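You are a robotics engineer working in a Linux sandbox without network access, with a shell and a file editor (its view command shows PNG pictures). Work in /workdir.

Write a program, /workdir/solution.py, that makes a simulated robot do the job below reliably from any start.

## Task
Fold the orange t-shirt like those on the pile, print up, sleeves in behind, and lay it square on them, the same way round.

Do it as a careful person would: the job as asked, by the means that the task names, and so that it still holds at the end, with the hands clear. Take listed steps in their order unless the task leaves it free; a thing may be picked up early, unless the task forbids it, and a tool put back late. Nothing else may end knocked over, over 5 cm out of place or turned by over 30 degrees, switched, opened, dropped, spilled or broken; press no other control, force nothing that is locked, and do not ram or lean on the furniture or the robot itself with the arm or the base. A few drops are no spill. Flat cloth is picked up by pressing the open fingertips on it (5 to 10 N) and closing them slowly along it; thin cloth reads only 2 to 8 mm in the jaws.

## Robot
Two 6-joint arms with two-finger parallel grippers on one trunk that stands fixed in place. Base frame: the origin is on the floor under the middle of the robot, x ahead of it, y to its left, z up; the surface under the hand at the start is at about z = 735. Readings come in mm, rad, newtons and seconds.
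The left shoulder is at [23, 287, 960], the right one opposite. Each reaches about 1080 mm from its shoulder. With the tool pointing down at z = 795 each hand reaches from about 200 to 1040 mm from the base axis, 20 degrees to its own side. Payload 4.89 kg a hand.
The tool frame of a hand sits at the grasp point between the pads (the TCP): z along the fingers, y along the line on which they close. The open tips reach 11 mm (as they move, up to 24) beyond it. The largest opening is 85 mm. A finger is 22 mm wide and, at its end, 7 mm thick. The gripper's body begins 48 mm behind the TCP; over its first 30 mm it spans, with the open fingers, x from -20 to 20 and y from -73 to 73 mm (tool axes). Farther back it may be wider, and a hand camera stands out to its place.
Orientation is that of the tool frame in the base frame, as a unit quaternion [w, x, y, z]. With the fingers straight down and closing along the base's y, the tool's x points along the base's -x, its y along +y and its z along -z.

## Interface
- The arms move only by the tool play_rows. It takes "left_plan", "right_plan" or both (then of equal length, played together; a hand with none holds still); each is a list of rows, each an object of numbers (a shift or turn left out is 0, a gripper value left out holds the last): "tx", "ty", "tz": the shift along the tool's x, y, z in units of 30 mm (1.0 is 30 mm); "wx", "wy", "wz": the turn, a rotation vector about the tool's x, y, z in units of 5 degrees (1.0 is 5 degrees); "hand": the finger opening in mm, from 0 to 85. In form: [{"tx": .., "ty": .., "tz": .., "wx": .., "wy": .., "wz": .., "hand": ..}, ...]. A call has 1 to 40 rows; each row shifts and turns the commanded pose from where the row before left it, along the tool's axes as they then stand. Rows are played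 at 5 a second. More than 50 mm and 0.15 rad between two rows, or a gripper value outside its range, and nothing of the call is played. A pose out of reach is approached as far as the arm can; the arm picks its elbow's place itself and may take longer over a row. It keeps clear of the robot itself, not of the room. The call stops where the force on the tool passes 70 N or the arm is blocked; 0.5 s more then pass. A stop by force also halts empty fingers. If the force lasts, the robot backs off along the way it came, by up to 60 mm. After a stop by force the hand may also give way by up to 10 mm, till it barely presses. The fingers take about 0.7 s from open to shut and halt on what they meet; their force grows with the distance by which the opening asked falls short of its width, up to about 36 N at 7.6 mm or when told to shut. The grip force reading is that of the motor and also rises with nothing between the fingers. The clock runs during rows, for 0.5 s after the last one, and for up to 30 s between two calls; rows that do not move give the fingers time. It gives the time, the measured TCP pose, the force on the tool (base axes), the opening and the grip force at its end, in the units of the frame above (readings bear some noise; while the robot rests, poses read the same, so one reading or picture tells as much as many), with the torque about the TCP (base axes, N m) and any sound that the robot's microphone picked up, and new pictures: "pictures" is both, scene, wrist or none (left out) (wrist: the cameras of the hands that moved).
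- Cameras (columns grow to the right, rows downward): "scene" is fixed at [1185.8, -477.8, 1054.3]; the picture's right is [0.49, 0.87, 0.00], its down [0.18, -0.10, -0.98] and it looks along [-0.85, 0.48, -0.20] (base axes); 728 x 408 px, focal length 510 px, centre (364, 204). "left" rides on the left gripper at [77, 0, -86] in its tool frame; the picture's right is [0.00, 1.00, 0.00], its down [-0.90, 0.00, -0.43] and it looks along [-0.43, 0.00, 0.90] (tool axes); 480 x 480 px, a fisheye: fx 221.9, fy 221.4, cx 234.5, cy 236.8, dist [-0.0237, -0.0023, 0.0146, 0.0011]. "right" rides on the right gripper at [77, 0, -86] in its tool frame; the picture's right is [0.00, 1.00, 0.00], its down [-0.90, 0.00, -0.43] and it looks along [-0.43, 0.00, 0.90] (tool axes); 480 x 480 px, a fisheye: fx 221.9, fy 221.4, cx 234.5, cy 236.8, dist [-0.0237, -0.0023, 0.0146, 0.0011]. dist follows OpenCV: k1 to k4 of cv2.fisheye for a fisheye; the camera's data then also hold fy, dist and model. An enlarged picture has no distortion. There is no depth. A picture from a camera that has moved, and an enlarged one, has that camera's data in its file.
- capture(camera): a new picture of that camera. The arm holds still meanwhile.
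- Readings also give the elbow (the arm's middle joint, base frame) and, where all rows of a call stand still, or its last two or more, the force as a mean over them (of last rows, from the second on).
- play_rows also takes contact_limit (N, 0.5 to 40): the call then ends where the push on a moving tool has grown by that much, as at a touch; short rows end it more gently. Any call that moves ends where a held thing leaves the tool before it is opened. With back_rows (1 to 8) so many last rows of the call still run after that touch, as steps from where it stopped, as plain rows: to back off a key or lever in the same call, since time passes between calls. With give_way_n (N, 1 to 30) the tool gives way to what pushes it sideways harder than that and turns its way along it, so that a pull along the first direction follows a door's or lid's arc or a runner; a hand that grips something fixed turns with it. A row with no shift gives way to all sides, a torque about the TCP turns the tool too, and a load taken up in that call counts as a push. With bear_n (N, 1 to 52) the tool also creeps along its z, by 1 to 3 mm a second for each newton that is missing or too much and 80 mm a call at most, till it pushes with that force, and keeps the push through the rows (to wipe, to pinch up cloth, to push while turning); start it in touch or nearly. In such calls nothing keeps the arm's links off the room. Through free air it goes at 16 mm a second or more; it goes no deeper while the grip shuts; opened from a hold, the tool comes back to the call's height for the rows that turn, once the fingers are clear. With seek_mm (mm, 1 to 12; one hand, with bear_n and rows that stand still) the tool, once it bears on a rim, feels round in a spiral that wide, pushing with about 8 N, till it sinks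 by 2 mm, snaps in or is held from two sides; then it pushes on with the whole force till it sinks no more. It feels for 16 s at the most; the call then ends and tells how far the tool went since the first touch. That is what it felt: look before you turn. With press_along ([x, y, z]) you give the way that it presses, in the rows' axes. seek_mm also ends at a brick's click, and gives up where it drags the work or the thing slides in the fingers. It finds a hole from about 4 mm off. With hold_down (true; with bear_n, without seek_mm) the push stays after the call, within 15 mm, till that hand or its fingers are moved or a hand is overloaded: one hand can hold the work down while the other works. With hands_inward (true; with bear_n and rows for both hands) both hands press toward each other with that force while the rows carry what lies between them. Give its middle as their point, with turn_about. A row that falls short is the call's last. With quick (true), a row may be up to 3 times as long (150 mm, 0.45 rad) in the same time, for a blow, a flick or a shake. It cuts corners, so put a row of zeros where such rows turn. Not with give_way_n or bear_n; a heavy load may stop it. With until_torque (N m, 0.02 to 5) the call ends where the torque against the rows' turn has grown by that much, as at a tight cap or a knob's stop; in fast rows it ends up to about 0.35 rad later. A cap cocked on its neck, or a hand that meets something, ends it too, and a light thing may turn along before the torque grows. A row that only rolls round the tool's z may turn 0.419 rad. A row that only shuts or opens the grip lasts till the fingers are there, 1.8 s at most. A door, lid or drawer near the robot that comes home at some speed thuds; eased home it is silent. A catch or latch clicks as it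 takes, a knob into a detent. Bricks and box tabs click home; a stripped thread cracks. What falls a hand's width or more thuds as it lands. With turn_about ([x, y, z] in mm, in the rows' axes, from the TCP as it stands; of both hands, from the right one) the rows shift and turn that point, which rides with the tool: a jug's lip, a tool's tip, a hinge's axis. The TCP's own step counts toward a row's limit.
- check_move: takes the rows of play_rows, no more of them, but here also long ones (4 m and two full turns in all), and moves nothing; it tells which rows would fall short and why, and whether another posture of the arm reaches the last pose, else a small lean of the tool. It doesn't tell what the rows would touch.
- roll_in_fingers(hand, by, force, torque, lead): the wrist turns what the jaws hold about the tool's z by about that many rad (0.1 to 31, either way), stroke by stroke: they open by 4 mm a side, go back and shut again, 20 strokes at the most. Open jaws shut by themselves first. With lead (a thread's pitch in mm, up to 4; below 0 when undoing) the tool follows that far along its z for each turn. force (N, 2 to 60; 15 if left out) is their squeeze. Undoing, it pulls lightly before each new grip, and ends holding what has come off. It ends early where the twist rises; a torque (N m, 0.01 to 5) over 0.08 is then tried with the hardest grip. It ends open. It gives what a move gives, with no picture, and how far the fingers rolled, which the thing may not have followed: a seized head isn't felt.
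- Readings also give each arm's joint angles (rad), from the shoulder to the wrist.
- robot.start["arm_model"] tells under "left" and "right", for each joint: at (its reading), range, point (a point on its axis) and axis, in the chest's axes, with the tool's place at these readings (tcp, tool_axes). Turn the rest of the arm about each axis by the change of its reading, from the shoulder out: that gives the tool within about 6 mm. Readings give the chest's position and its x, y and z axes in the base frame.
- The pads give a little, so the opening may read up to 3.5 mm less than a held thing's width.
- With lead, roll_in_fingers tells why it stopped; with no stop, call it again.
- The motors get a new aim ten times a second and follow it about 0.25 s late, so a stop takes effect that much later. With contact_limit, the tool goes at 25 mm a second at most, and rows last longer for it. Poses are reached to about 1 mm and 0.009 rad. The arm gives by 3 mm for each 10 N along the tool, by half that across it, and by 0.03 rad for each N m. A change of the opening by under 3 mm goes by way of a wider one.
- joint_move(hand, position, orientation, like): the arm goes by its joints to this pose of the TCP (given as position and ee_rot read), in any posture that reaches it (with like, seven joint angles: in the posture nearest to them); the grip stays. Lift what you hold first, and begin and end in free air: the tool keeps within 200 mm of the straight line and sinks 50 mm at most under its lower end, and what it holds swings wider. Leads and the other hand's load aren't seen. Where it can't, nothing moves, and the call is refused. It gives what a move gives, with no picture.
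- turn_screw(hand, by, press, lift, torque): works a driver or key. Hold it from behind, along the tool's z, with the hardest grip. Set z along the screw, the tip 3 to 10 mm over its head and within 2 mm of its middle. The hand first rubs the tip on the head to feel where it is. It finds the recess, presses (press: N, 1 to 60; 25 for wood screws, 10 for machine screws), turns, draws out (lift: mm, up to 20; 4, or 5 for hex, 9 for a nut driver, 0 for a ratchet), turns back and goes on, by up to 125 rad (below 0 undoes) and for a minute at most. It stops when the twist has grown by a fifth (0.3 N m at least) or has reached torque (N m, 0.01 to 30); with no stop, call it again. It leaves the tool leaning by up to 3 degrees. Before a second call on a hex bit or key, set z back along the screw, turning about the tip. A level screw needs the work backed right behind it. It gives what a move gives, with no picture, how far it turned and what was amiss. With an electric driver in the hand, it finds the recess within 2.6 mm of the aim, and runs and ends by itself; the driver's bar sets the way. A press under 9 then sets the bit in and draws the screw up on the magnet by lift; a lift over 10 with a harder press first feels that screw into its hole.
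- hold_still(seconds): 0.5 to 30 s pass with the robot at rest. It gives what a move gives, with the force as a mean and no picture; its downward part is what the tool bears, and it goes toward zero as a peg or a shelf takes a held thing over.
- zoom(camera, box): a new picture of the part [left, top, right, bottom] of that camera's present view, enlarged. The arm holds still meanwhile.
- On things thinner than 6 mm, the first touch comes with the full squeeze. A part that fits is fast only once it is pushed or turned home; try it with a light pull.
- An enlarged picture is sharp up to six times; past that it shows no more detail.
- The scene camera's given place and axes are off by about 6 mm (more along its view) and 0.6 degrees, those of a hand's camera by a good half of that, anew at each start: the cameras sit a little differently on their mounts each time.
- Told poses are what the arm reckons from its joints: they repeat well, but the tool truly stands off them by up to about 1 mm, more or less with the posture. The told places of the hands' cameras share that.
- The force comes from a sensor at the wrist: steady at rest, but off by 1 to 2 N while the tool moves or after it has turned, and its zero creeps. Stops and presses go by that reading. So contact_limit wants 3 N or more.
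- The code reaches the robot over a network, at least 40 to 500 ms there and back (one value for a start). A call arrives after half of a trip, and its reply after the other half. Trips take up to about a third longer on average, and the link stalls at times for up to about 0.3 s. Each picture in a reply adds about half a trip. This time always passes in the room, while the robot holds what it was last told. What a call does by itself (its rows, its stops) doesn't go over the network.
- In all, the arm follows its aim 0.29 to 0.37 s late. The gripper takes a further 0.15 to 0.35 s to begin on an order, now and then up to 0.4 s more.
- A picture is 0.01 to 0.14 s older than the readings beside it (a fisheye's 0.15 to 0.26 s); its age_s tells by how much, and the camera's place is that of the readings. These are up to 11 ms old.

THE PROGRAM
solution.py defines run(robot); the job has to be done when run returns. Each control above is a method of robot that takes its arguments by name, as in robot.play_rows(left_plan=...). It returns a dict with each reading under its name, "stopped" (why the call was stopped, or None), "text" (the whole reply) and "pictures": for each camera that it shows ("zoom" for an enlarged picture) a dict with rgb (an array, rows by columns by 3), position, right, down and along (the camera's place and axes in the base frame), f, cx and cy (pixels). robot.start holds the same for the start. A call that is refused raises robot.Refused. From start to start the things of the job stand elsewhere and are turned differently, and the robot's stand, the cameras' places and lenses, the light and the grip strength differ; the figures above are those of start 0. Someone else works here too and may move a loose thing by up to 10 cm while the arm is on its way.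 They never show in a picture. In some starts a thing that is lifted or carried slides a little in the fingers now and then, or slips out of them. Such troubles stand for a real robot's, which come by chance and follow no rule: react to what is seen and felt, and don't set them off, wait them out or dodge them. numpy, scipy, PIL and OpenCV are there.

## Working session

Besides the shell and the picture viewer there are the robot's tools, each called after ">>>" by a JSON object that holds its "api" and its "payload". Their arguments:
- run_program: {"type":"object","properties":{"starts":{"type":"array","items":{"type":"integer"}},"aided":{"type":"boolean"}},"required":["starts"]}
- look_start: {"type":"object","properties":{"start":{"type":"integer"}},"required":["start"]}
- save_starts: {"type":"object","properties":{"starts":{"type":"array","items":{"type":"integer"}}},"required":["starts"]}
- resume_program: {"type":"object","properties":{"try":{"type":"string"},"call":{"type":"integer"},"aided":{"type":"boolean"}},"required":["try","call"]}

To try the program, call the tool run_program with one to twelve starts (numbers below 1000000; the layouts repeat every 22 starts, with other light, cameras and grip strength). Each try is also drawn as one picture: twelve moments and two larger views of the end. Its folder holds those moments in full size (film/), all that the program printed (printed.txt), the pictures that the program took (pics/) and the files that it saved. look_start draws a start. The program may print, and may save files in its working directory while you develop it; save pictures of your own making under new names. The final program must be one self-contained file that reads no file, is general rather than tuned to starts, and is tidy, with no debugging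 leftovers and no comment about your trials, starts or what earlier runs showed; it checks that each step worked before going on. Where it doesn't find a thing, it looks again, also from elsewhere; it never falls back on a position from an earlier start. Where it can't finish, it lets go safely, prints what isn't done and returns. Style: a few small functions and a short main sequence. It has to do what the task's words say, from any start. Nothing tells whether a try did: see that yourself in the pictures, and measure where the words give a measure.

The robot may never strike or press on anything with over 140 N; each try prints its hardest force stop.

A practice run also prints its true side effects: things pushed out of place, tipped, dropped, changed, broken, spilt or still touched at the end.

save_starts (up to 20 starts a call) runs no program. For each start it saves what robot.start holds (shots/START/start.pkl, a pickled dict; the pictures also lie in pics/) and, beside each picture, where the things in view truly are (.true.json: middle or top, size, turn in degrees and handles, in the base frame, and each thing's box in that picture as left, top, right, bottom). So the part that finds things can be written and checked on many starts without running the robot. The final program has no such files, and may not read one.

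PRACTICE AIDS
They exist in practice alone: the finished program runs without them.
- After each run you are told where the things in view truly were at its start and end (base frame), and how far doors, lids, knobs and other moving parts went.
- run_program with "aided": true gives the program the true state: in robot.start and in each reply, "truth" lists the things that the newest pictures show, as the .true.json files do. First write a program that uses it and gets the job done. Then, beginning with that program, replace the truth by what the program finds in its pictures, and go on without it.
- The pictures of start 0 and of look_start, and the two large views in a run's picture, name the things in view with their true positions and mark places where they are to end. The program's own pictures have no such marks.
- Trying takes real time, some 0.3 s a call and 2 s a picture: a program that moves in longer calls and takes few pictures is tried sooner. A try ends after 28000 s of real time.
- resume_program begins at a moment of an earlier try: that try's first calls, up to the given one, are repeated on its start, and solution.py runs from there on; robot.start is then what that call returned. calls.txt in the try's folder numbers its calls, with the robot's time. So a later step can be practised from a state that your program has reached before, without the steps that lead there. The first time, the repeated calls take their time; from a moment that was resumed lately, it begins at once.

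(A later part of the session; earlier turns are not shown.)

View /workdir/v/a.jpg

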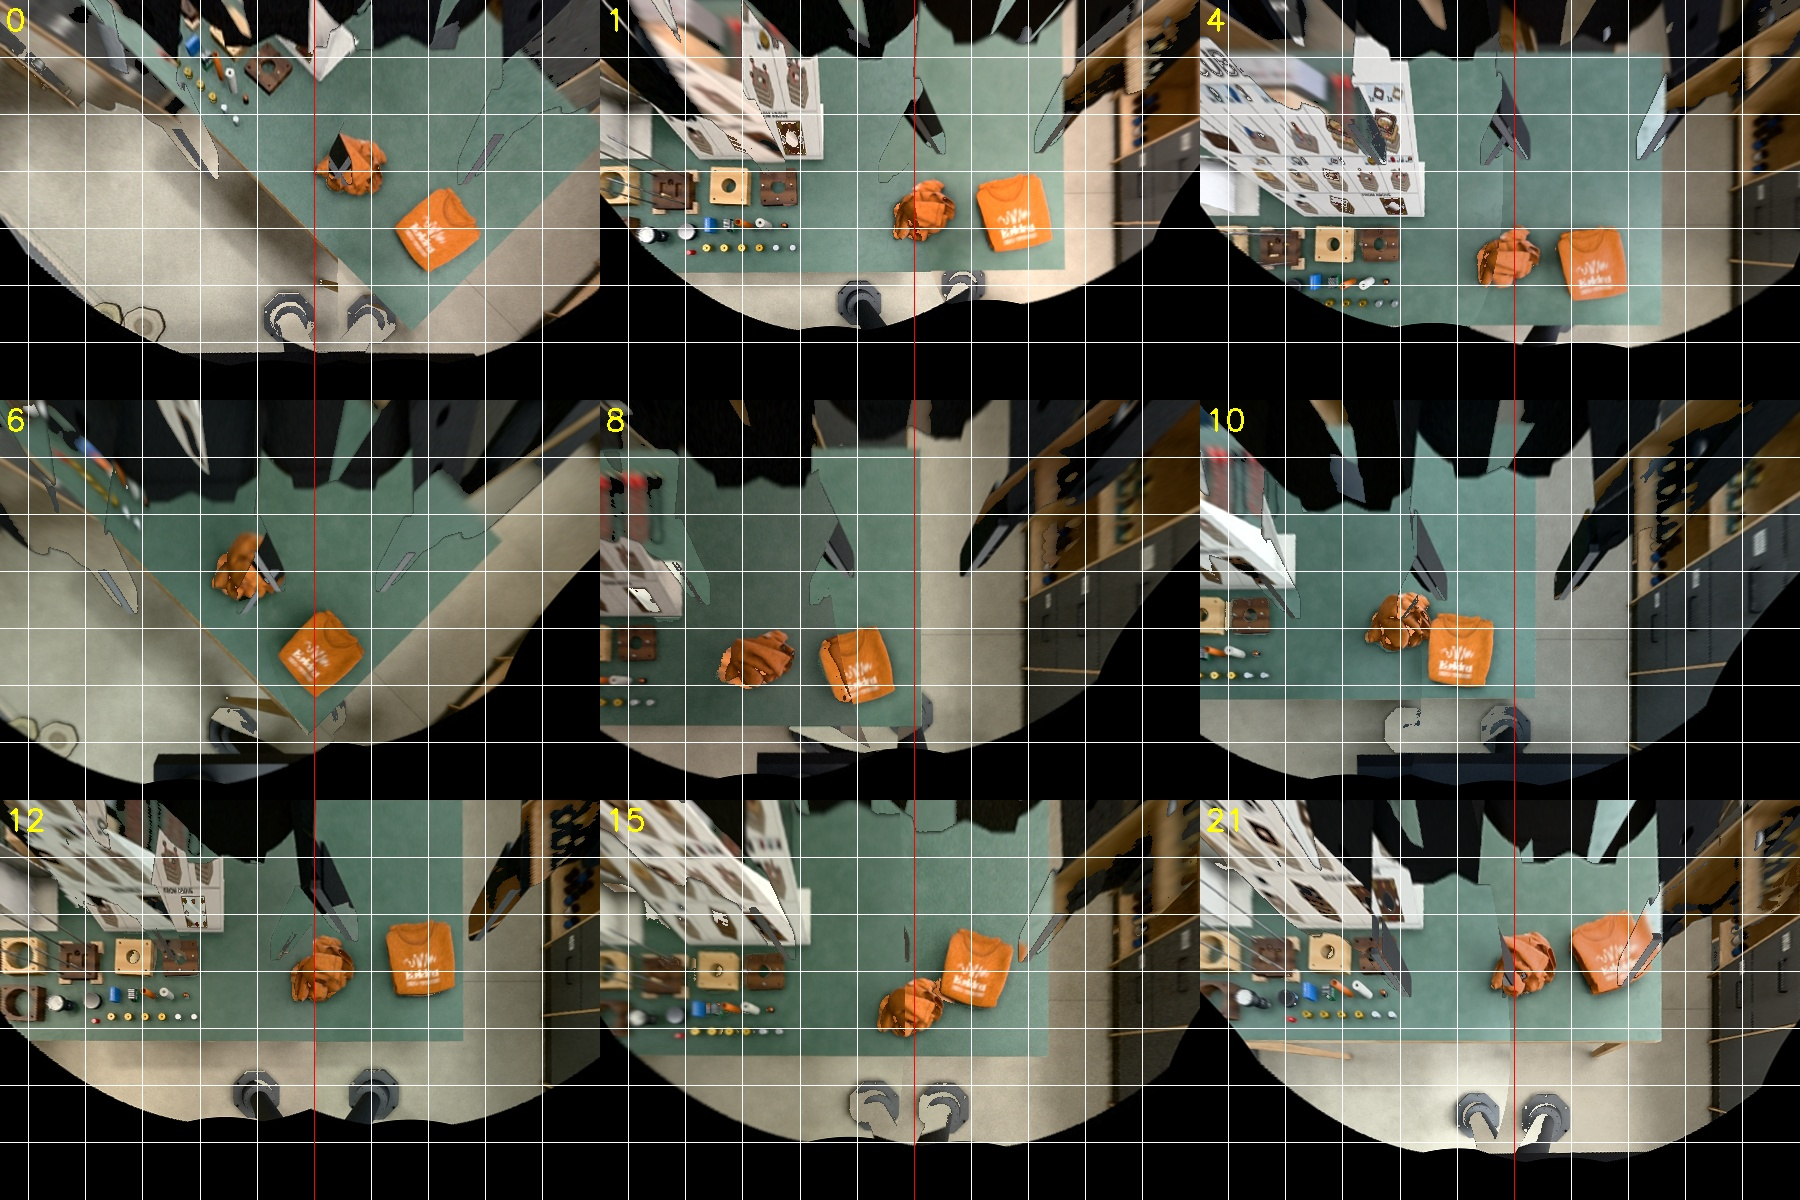

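```bash
cd /workdir; cat > dev/lib0.py <<'E'
import time
import numpy as np, cv2
from scipy.spatial.transform import Rotation as Rot, Slerp
HANDS=('left','right')
UP=np.array([0,0,1.])
def unit(v):
    v=np.asarray(v,float);return v/np.linalg.norm(v)
def frame(z,x):
    """tool axes: z along fingers, x (camera side) as near to x as can be"""
    z=unit(z);x=np.asarray(x,float);x=unit(x-z*(x@z));return np.column_stack([x,np.cross(z,x),z])
DOWN=frame([0,0,-1],[-1,0,0])
def rz(d): return Rot.from_euler('z',d,degrees=True).as_matrix()
def project(cam,P):
    d=np.asarray(P,float)-np.asarray(cam['position'])
    x,y,z=d@np.asarray(cam['right']),d@np.asarray(cam['down']),d@np.asarray(cam['along'])
    if cam.get('model')=='fisheye':
        r=np.hypot(x,y)+1e-9;th=np.arctan2(r,z);k=cam['dist'];t2=th*th
        td=th*(1+t2*(k[0]+t2*(k[1]+t2*(k[2]+t2*k[3]))))
        return cam['cx']+cam['f']*td*x/r,cam['cy']+cam['fy']*td*y/r,th
    zz=np.maximum(z,1e-6)
    return cam['cx']+cam['f']*x/zz,cam['cy']+cam.get('fy',cam['f'])*y/zz,np.arctan2(np.hypot(x,y),z)
class Bot:
    def __init__(s,robot):
        s.r=robot;s.last=robot.start;s.t0=time.time()
    def pose(s,h):
        q=s.last[h+'_ee_rot']
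        return np.array(s.last[h+'_position'],float),Rot.from_quat([*q[1:],q[0]]).as_matrix()
    def log(s,tag=''):
        l=s.last
        print(f"[{tag}] t={l['time']:.1f} real={time.time()-s.t0:.0f} stop={l['stopped']}")
        for h in HANDS: print('   ',h,l[h+'_position'],'F',l[h+'_ft_force'],'w',l[h+'_width'],'g',l[h+'_grip_force'],'q',l[h+'_joint angles'])
        for t in l.get('truth') or []:
            if t['name']=='orange t-shirt': print('   ',t)
    def move(s,speed=200,turn=35,grip=None,n=None,**kw):
        """kw: left=/right= (pos,R) or list of them"""
        goals={h:kw.pop(h) for h in HANDS if h in kw}
        goals={h:(g if isinstance(g,list) else [g]) for h,g in goals.items()}
        cur={h:s.pose(h) for h in goals};rows={h:[] for h in goals}
        for i in range(len(next(iter(goals.values())))):
            tg={h:(cur[h][0] if g[i][0] is None else np.asarray(g[i][0],float),cur[h][1] if g[i][1] is None else g[i][1]) for h,g in goals.items()}
            k=n or max(1,int(np.ceil(max(max(np.linalg.norm(tg[h][0]-cur[h][0])/(speed/5),np.degrees(Rot.from_matrix(cur[h][1].T@tg[h][1]).magnitude())/(turn/5)) for h in goals))))
            for h in goals:
                p,R=cur[h];w=Rot.from_matrix(R.T@tg[h][1]).as_rotvec()/k;d=(tg[h][0]-p)/k
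                for j in range(k):
                    t=R.T@d/30;a=np.degrees(w)/5
                    rows[h].append(dict(tx=t[0],ty=t[1],tz=t[2],wx=a[0],wy=a[1],wz=a[2]))
                    R=R@Rot.from_rotvec(w).as_matrix()
            cur=tg
        for h in rows:
            rows[h]=[{k:float(v) for k,v in r.items()} for r in rows[h]]
            if grip is not None: rows[h][0]['hand']=grip
        return s.play(rows,**kw)
    def play(s,rows,**kw):
        N=len(next(iter(rows.values())));pics=kw.pop('pictures',None)
        for i in range(0,N,40):
            e=dict(pictures=pics) if pics and i+40>=N else {}
            s.last=s.r.play_rows(**{h+'_plan':r[i:i+40] for h,r in rows.items()},**kw,**e)
            if s.last['stopped']: break
        return s.last
    def hand(s,hs,w,n=1,**kw):
        return s.play({h:[dict(hand=float(np.clip(x,0,85))) for x in np.linspace(s.last[h+'_width'],w,n+1)[1:]] for h in hs},**kw)
    def zoom_at(s,h,P,half):
        cam=s.r.capture(camera=h)['pictures'][h]
        u,v,_=project(cam,P);H,W=cam['rgb'].shape[:2]
        z=s.r.zoom(camera=h,box=[int(max(0,u-half)),int(max(0,v-half)),int(min(W,u+half)),int(min(H,v+half))])
        print({k:(v.shape if k=='rgb' else v) for k,v in z['pictures']['zoom'].items()})
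        return z
E
cat > dev/e.py <<'E'
def run(robot):
    b=Bot(robot);b.log('start')
    T=robot.start['truth'];print(T)
    sh=[t for t in T if t['name']=='orange t-shirt'][0];pile=[t for t in T if t['name'].startswith('folded')][0]
    c=np.array(sh['centre']);p=np.array(pile['centre'])
    LOOK=DOWN@Rot.from_euler('y',25.5,degrees=True).as_matrix()
    cam=np.array([77,0,-86])
    b.move(right=(p+[0,0,300]-LOOK@cam,LOOK),left=(c+[0,0,300]-LOOK@cam,LOOK));b.log('look')
    print(b.last['text'])
    z=b.zoom_at('right',p,120);print(z.keys(),z['text']);b.zoom_at('left',c,120);b.zoom_at('scene',p,80);b.log('zoomed')
    b.move(left=([450,400,1100],DOWN),right=([500,-200,1000],DOWN))
    b.move(right=(c+[0,0,120],DOWN));b.log('above')
    b.move(right=(c+[0,0,20],DOWN),speed=60);b.log('down')
    b.hand(['right'],0,5);b.log('closed')
    b.move(right=(c+[0,0,620],DOWN),pictures='both');b.log('up');print(b.last['text'])
    b.move(left=([450,450,1050],frame([0,-1,0],[0,0,1])),pictures='both');b.log('see');print(b.last['text'])
    b.last=robot.hold_still(seconds=2);b.log('still')
E
cat dev/lib0.py dev/e.py > solution.py
```

```text
(no output)
```

>>> {"api": "run_program", "payload": {"starts": [4], "aided": true}}

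```text
start 4: the program ran to its end; ended at 28 s after 14 calls; force stops 0; side effects: shop tee is still touched; picture: runs/003_start4/film.png
truly, at the start (base frame, mm): orange t-shirt middle [498.0, 18.0, 765.0], its own corners (two of the hem, then the upper outer ends) [[420.0, 36.0, 737.0], [488.0, -11.0, 740.0], [490.0, -68.0, 736.0], [439.0, 105.0, 736.0]], the middle of its top edge [598.0, -2.0, 744.0], 18% lying open; leaflet middle [739.0, 530.0, 868.0], turned -90.0 degrees; folded orange t-shirt middle [479.0, -273.0, 766.0], turned -79.0 degrees; walnut front plate middle [545.0, 470.0, 745.0], turned -88.0 degrees; folded orange t-shirt middle [490.0, -261.0, 745.0], turned -82.0 degrees; copper dome tweeter middle [415.0, 450.0, 744.0], turned -90.0 degrees; felt damper middle [415.0, 510.0, 755.0], turned -90.0 degrees; aluminium knob middle [340.0, 420.0, 743.0], turned -90.0 degrees
truly, at the end (base frame, mm): orange t-shirt middle [498.0, 15.0, 1290.0], its own corners (two of the hem, then the upper outer ends) [[440.0, 7.0, 1224.0], [472.0, -7.0, 1277.0], [532.0, -72.0, 1230.0], [477.0, 32.0, 1114.0]], the middle of its top edge [591.0, -26.0, 1219.0], 12% lying open; felt damper middle [415.0, 510.0, 755.0], turned -90.0 degrees; copper dome tweeter middle [415.0, 450.0, 744.0], turned -90.0 degrees; walnut front plate middle [545.0, 470.0, 745.0], turned -88.0 degrees; aluminium knob middle [340.0, 420.0, 743.0], turned -90.0 degrees; birch driver board middle [545.0, 630.0, 743.0], turned -92.0 degrees; leaflet middle [739.0, 530.0, 868.0], turned -90.0 degrees
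ce: [-0.3, -0.5, -1.0]
right_moment: [0.06, -0.07, 0.01]
right_width: 13.6
right_grip_force: 37.8
right_joint angles: [0.569, 0.654, 0.0, 0.019, 0.675, 1.571, 0.565]
right_elbow: [274.0, -274.9, 1297.0]
right hand out of reach, approached as far as the arm can: row 15 (row 15: joint 3 at its end (1 is at the shoulder); short by 21.0 mm and 0.0 rad)
right joints allow a turn about the tool's z of: [2.443, -3.491]
chest position: [0.1, -0.1, 960.1]
chest axes: [[1.0, 0.0, 0.0], [0.0, 1.0, 0.0], [0.0, 0.0, 1.0]]
[see] t=24.9 real=149 stop=None
    left [450.0, 450.1, 1050.6] F [-0.3, 2.5, -0.4] w 85.3 g 0.0 q [-0.894, 0.307, 0.0, 1.841, 0.579, 0.895, 0.0]
    right [495.9, 18.5, 1362.1] F [-0.2, -0.5, -1.0] w 13.6 g 37.3 q [0.569, 0.653, 0.0, 0.019, 0.677, 1.571, 0.565]
    {'name': 'orange t-shirt', 'centre': [498.0, 15.0, 1290.0], 'corners': [[392.0, 30.0, 1291.0], [525.0, -85.0, 1249.0], [602.0, -39.0, 1224.0], [500.0, 85.0, 1293.0]], 'top_z': 1380.0, 'own_corners': [[440.0, 7.0, 1224.0], [472.0, -7.0, 1277.0], [531.0, -72.0, 1230.0], [477.0, 31.0, 1114.0]], 'lies_open': 0.12, 'neck': [591.0, -26.0, 1219.0]}
time: 24.9
left_position: [450.0, 450.1, 1050.6]
left_ee_rot: [0.501, 0.499, -0.501, 0.499]
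left_ft_force: [-0.3, 2.5, -0.4]
left_moment: [0.05, -0.1, 0.15]
left_width: 85.3
left_grip_force: 0.0
left_joint angles: [-0.894, 0.307, 0.0, 1.841, 0.579, 0.895, 0.0]
left_elbow: [146.3, 516.0, 1365.0]
right_position: [495.9, 18.5, 1362.1]
right_ee_rot: [0.002, -0.002, 1.0, 0.001]
right_ft_force: [-0.2, -0.5, -1.0]
right_moment: [0.05, -0.04, 0.02]
right_width: 13.6
right_grip_force: 37.3
right_joint angles: [0.569, 0.653, 0.0, 0.019, 0.677, 1.571, 0.565]
right_elbow: [274.0, -274.9, 1297.0]
left joints allow a turn about the tool's z of: [2.967, -2.967]
chest position: [-0.0, -0.1, 960.1]
chest axes: [[1.0, 0.0001, 0.0], [-0.0001, 1.0, 0.0], [0.0, 0.0, 1.0]]
[still] t=27.8 real=171 stop=None
    left [450.1, 450.1, 1050.6] F [-0.3, 2.4, 0.1] w 85.3 g 0.0 q [-0.894, 0.307, 0.0, 1.841, 0.579, 0.897, 0.0]
    right [496.0, 18.5, 1362.1] F [-0.6, -0.5, -1.3] w 13.6 g 38.3 q [0.569, 0.653, 0.0, 0.019, 0.677, 1.571, 0.565]
    {'name': 'orange t-shirt', 'centre': [498.0, 15.0, 1290.0], 'corners': [[392.0, 30.0, 1291.0], [525.0, -85.0, 1249.0], [602.0, -39.0, 1224.0], [500.0, 85.0, 1293.0]], 'top_z': 1379.0, 'own_corners': [[440.0, 7.0, 1224.0], [472.0, -7.0, 1277.0], [532.0, -72.0, 1230.0], [477.0, 32.0, 1114.0]], 'lies_open': 0.12, 'neck': [591.0, -26.0, 1219.0]}
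```

```bash
cd /workdir; ls runs/003_start4 runs/003_start4/*/; cat runs/003_start4/calls.txt; grep -E '^\[[a-z]|^\{|dict_keys' runs/003_start4/printed.txt
```

```text
runs/003_start4:
calls.txt
film
film.png
pics
printed.txt
solution.py

runs/003_start4/film/:
00_0s.png
01_4s.png
02_4s.png
03_9s.png
04_9s.png
05_16s.png
06_16s.png
07_20s.png
08_20s.png
09_25s.png
10_25s.png
11_28s.png

runs/003_start4/pics/:
000_left.json
000_left.png
000_right.json
000_right.png
000_scene.json
000_scene.png
002_right.json
002_right.png
003_zoom.json
003_zoom.png
004_left.json
004_left.png
005_zoom.json
005_zoom.png
006_scene.json
006_scene.png
007_zoom.json
007_zoom.png
014_right.json
014_right.png
014_scene.json
014_scene.png
015_left.json
015_left.png
015_scene.json
015_scene.png
1 2.4 s play_rows
2 2.6 s capture
3 2.8 s zoom
4 3.1 s capture
5 3.3 s zoom
6 3.5 s capture
7 3.8 s zoom
8 6.9 s play_rows
9 9.2 s play_rows
10 11.8 s play_rows
11 16.3 s play_rows
12 20.3 s play_rows
13 24.9 s play_rows
14 27.8 s hold_still
[start] t=0.0 real=0 stop=None
[look] t=2.4 real=2 stop=None
{'position': array([ 478.5, -273.4, 1066.5]), 'right': array([ 2.9e-03,  1.0e+00, -1.0e-04]), 'down': array([ 1.    , -0.0029, -0.0045]), 'along': array([-4.5e-03, -1.0e-04, -1.0e+00]), 'f': 346.0, 'cx': 241.1, 'cy': 236.7, 'age_s': 0.227, 'rgb': (480, 480, 3)}
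dict_keys(['stopped', 'text', '1.56 times; it has an f, cx and cy of its own', 'truth', 'pictures']) 1.56 times; it has an f, cx and cy of its own
{'position': array([ 497.9,   16.9, 1064.9]), 'right': array([-0.0029,  1.    ,  0.0033]), 'down': array([ 1.    ,  0.0029, -0.0024]), 'along': array([-0.0024,  0.0033, -1.    ]), 'f': 346.0, 'cx': 241.1, 'cy': 239.3, 'age_s': 0.2, 'rgb': (480, 480, 3)}
{'position': array([ 207.1,  754.1, 1184.8]), 'right': array([-0.9309, -0.3653,  0.    ]), 'down': array([-0.1024,  0.2609, -0.9599]), 'along': array([ 0.3507, -0.8936, -0.2803]), 'f': 1429.2, 'cx': 211.0, 'cy': 71.4, 'age_s': 0.1, 'rgb': (408, 728, 3)}
[zoomed] t=2.4 real=8 stop=None
[above] t=9.2 real=12 stop=None
[down] t=11.8 real=24 stop=None
[closed] t=16.3 real=66 stop=None
[up] t=20.3 real=108 stop=None
[see] t=24.9 real=149 stop=None
[still] t=27.8 real=171 stop=None
```

View /workdir/runs/003_start4/film.png

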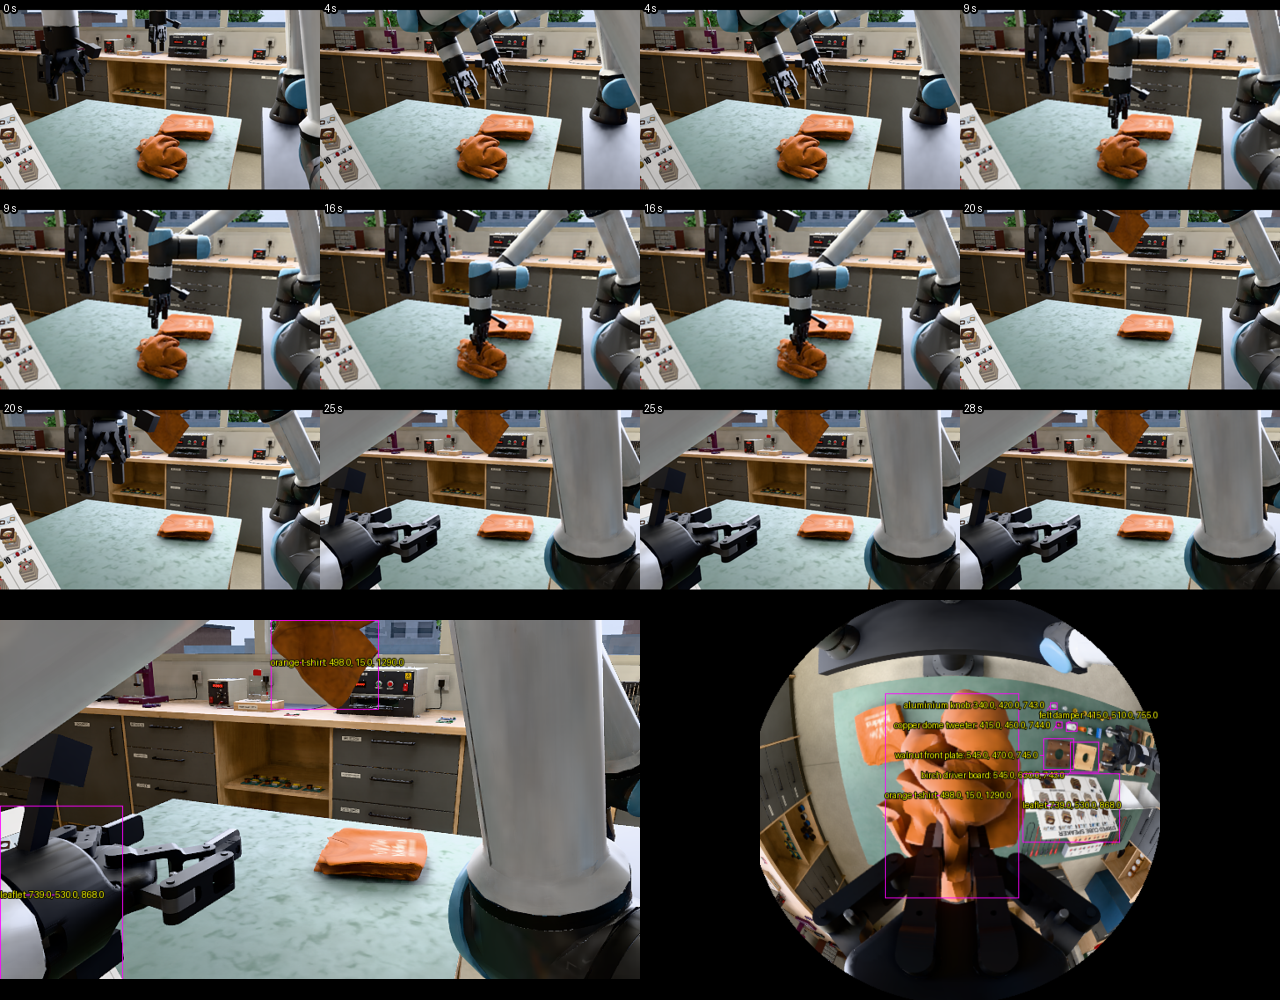

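```bash
cd /workdir; cat > dev/mont.py <<'E'
import sys,cv2,numpy as np
# usage: mont.py out cols height files...
out,cols,H=sys.argv[1],int(sys.argv[2]),int(sys.argv[3]);ims=[]
for f in sys.argv[4:]:
    im=cv2.imread(f);im=cv2.resize(im,(int(im.shape[1]*H/im.shape[0]),H),interpolation=cv2.INTER_AREA if H<im.shape[0] else cv2.INTER_CUBIC)
    p=f.split('/');cv2.putText(im,(p[1][:14]+' ' if p[0]=='runs' else '')+p[-1][:-4],(4,14),0,.45,(0,255,255),1);ims.append(im)
rows=[np.hstack(ims[i:i+cols]) for i in range(0,len(ims),cols)];W=max(r.shape[1] for r in rows)
cv2.imwrite(out,np.vstack([np.pad(r,((0,0),(0,W-r.shape[1]),(0,0))) for r in rows]))
E
P=runs/003_start4/pics; python3 dev/mont.py v/a.jpg 2 640 $P/003_zoom.png $P/005_zoom.png $P/007_zoom.png $P/015_left.png
```

```text
(no output)
```

View /workdir/v/a.jpg

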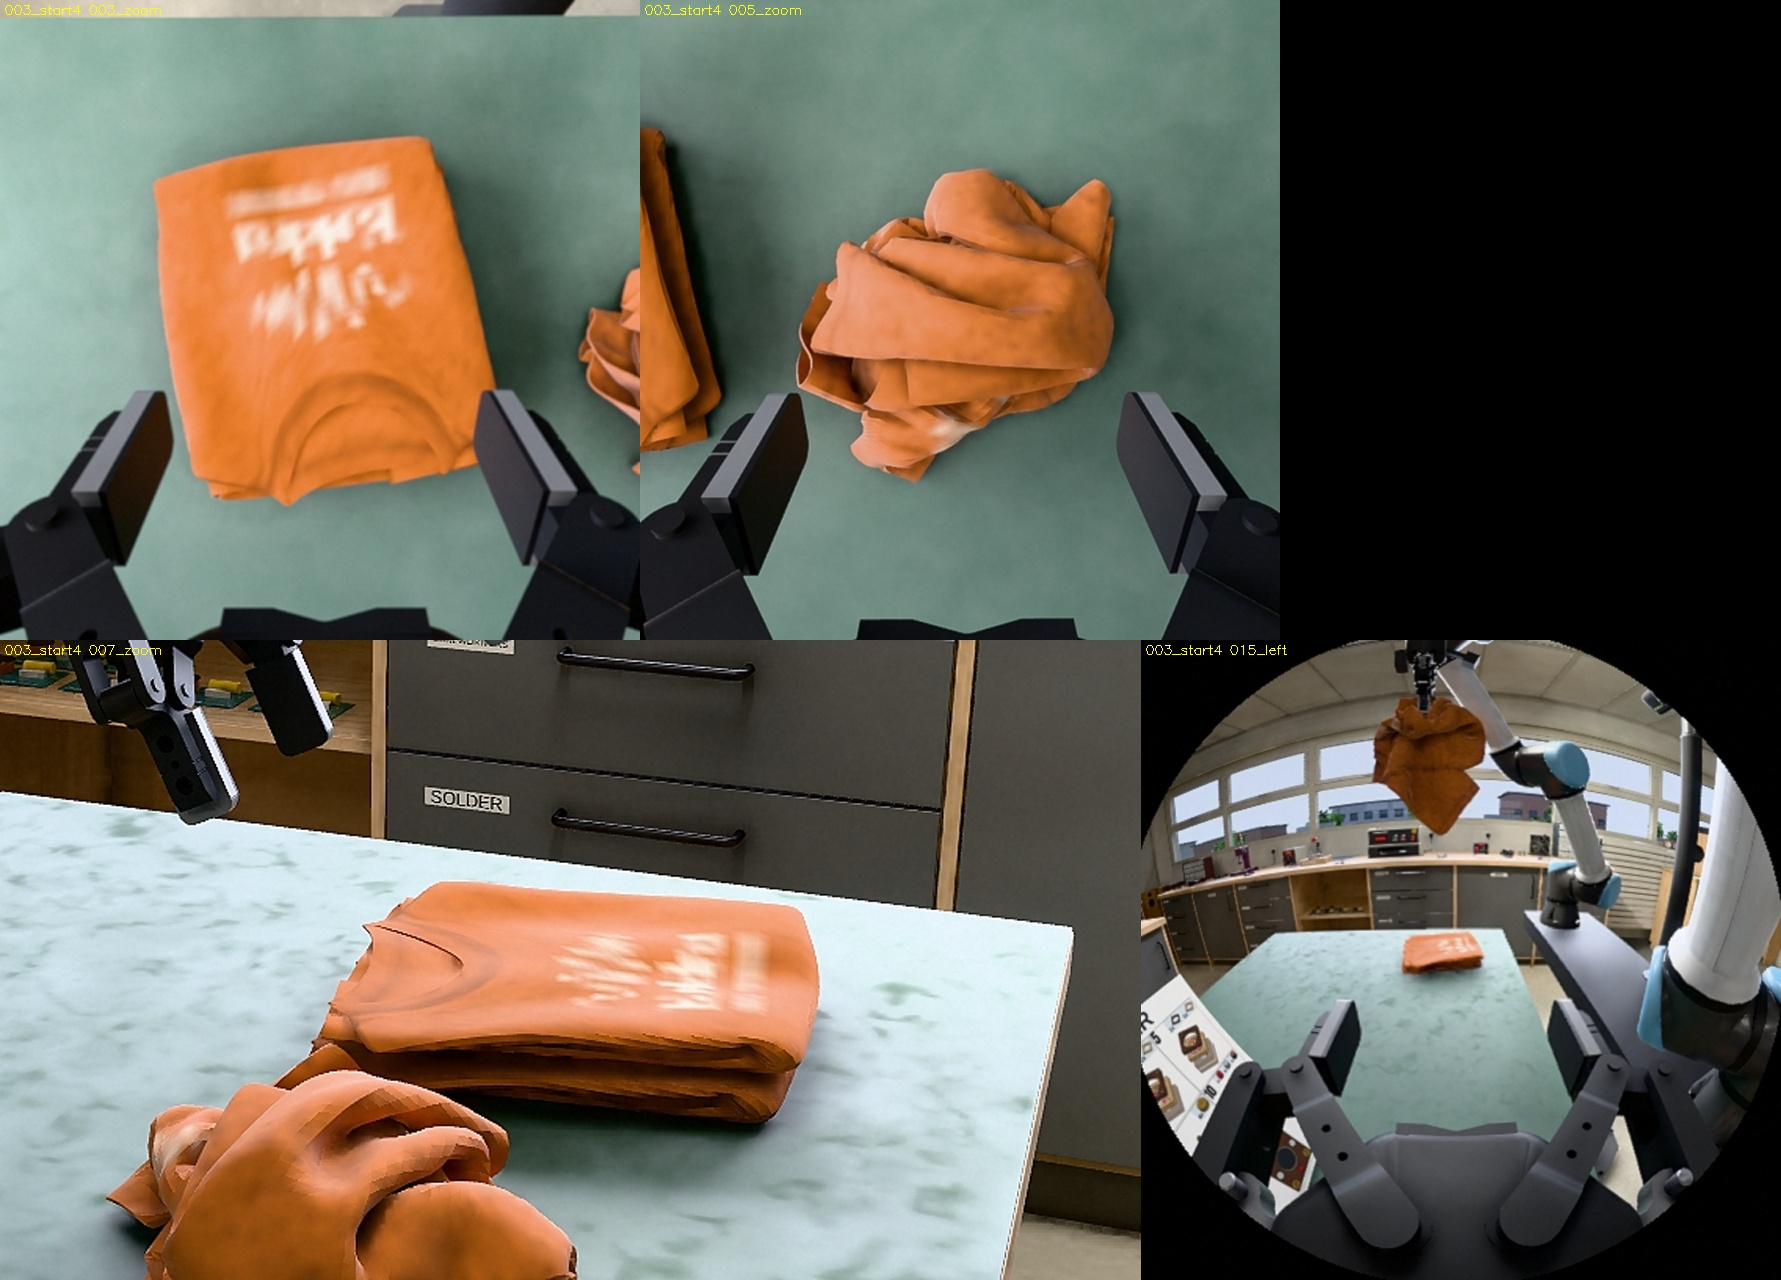

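```bash
cd /workdir; cat > dev/e.py <<'E'
def shirt(b):
    r=b.r.capture(camera='left')
    t=[t for t in r['truth'] if t['name']=='orange t-shirt']
    if not t:
        r=b.r.capture(camera='right');t=[t for t in r['truth'] if t['name']=='orange t-shirt']
    print(t[0]);return t[0]
def run(robot):
    b=Bot(robot);b.log('start')
    T=robot.start['truth']
    sh=[t for t in T if t['name']=='orange t-shirt'][0]
    c=np.array(sh['centre']);k=np.array(sh['own_corners'][3])
    var={634.9:0,630.6:1,595.2:2,546.9:3}[robot.start['left_position'][0]]
    d=unit((c-k)*[1,1,0])
    if var in(0,1):
        p=k+d*(25 if var==0 else 12);p[2]=735
        x=d if var==0 else np.cross(UP,d)
        if x@[-1,-0.8,0]<0:x=-x
        R=frame([0,0,-1],x)
        b.move(left=(p+[0,0,130],R),grip=50);b.move(left=(p+[0,0,40],R),pictures='wrist');b.log('above')
        b.move(left=(p+[0,0,5],R),contact_limit=4,speed=25);b.log('touch')
        b.hand(['left'],0,2,bear_n=7,pictures='wrist');b.log('closed');print(b.last['text'])
    else:
        p=c.copy();p[2]=823+(0 if var==2 else -10)
        b.move(left=(p+[0,0,100],DOWN),grip=40);b.move(left=(p,DOWN),pictures='wrist');b.log('above')
        b.hand(['left'],0,1,pictures='wrist');b.log('closed')
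    b.move(left=[(p*[1,1,0]+[0,0,1100],None),([600,60,1480],frame([1,-1,-.5],[0,0,1]))],right=[([500,-350,1050],DOWN),([450,-300,1100],frame([.5,1,0],[0,0,1]))],pictures='both',speed=240);b.log('up')
E
cat dev/lib0.py dev/e.py > solution.py
```

```text
(no output)
```

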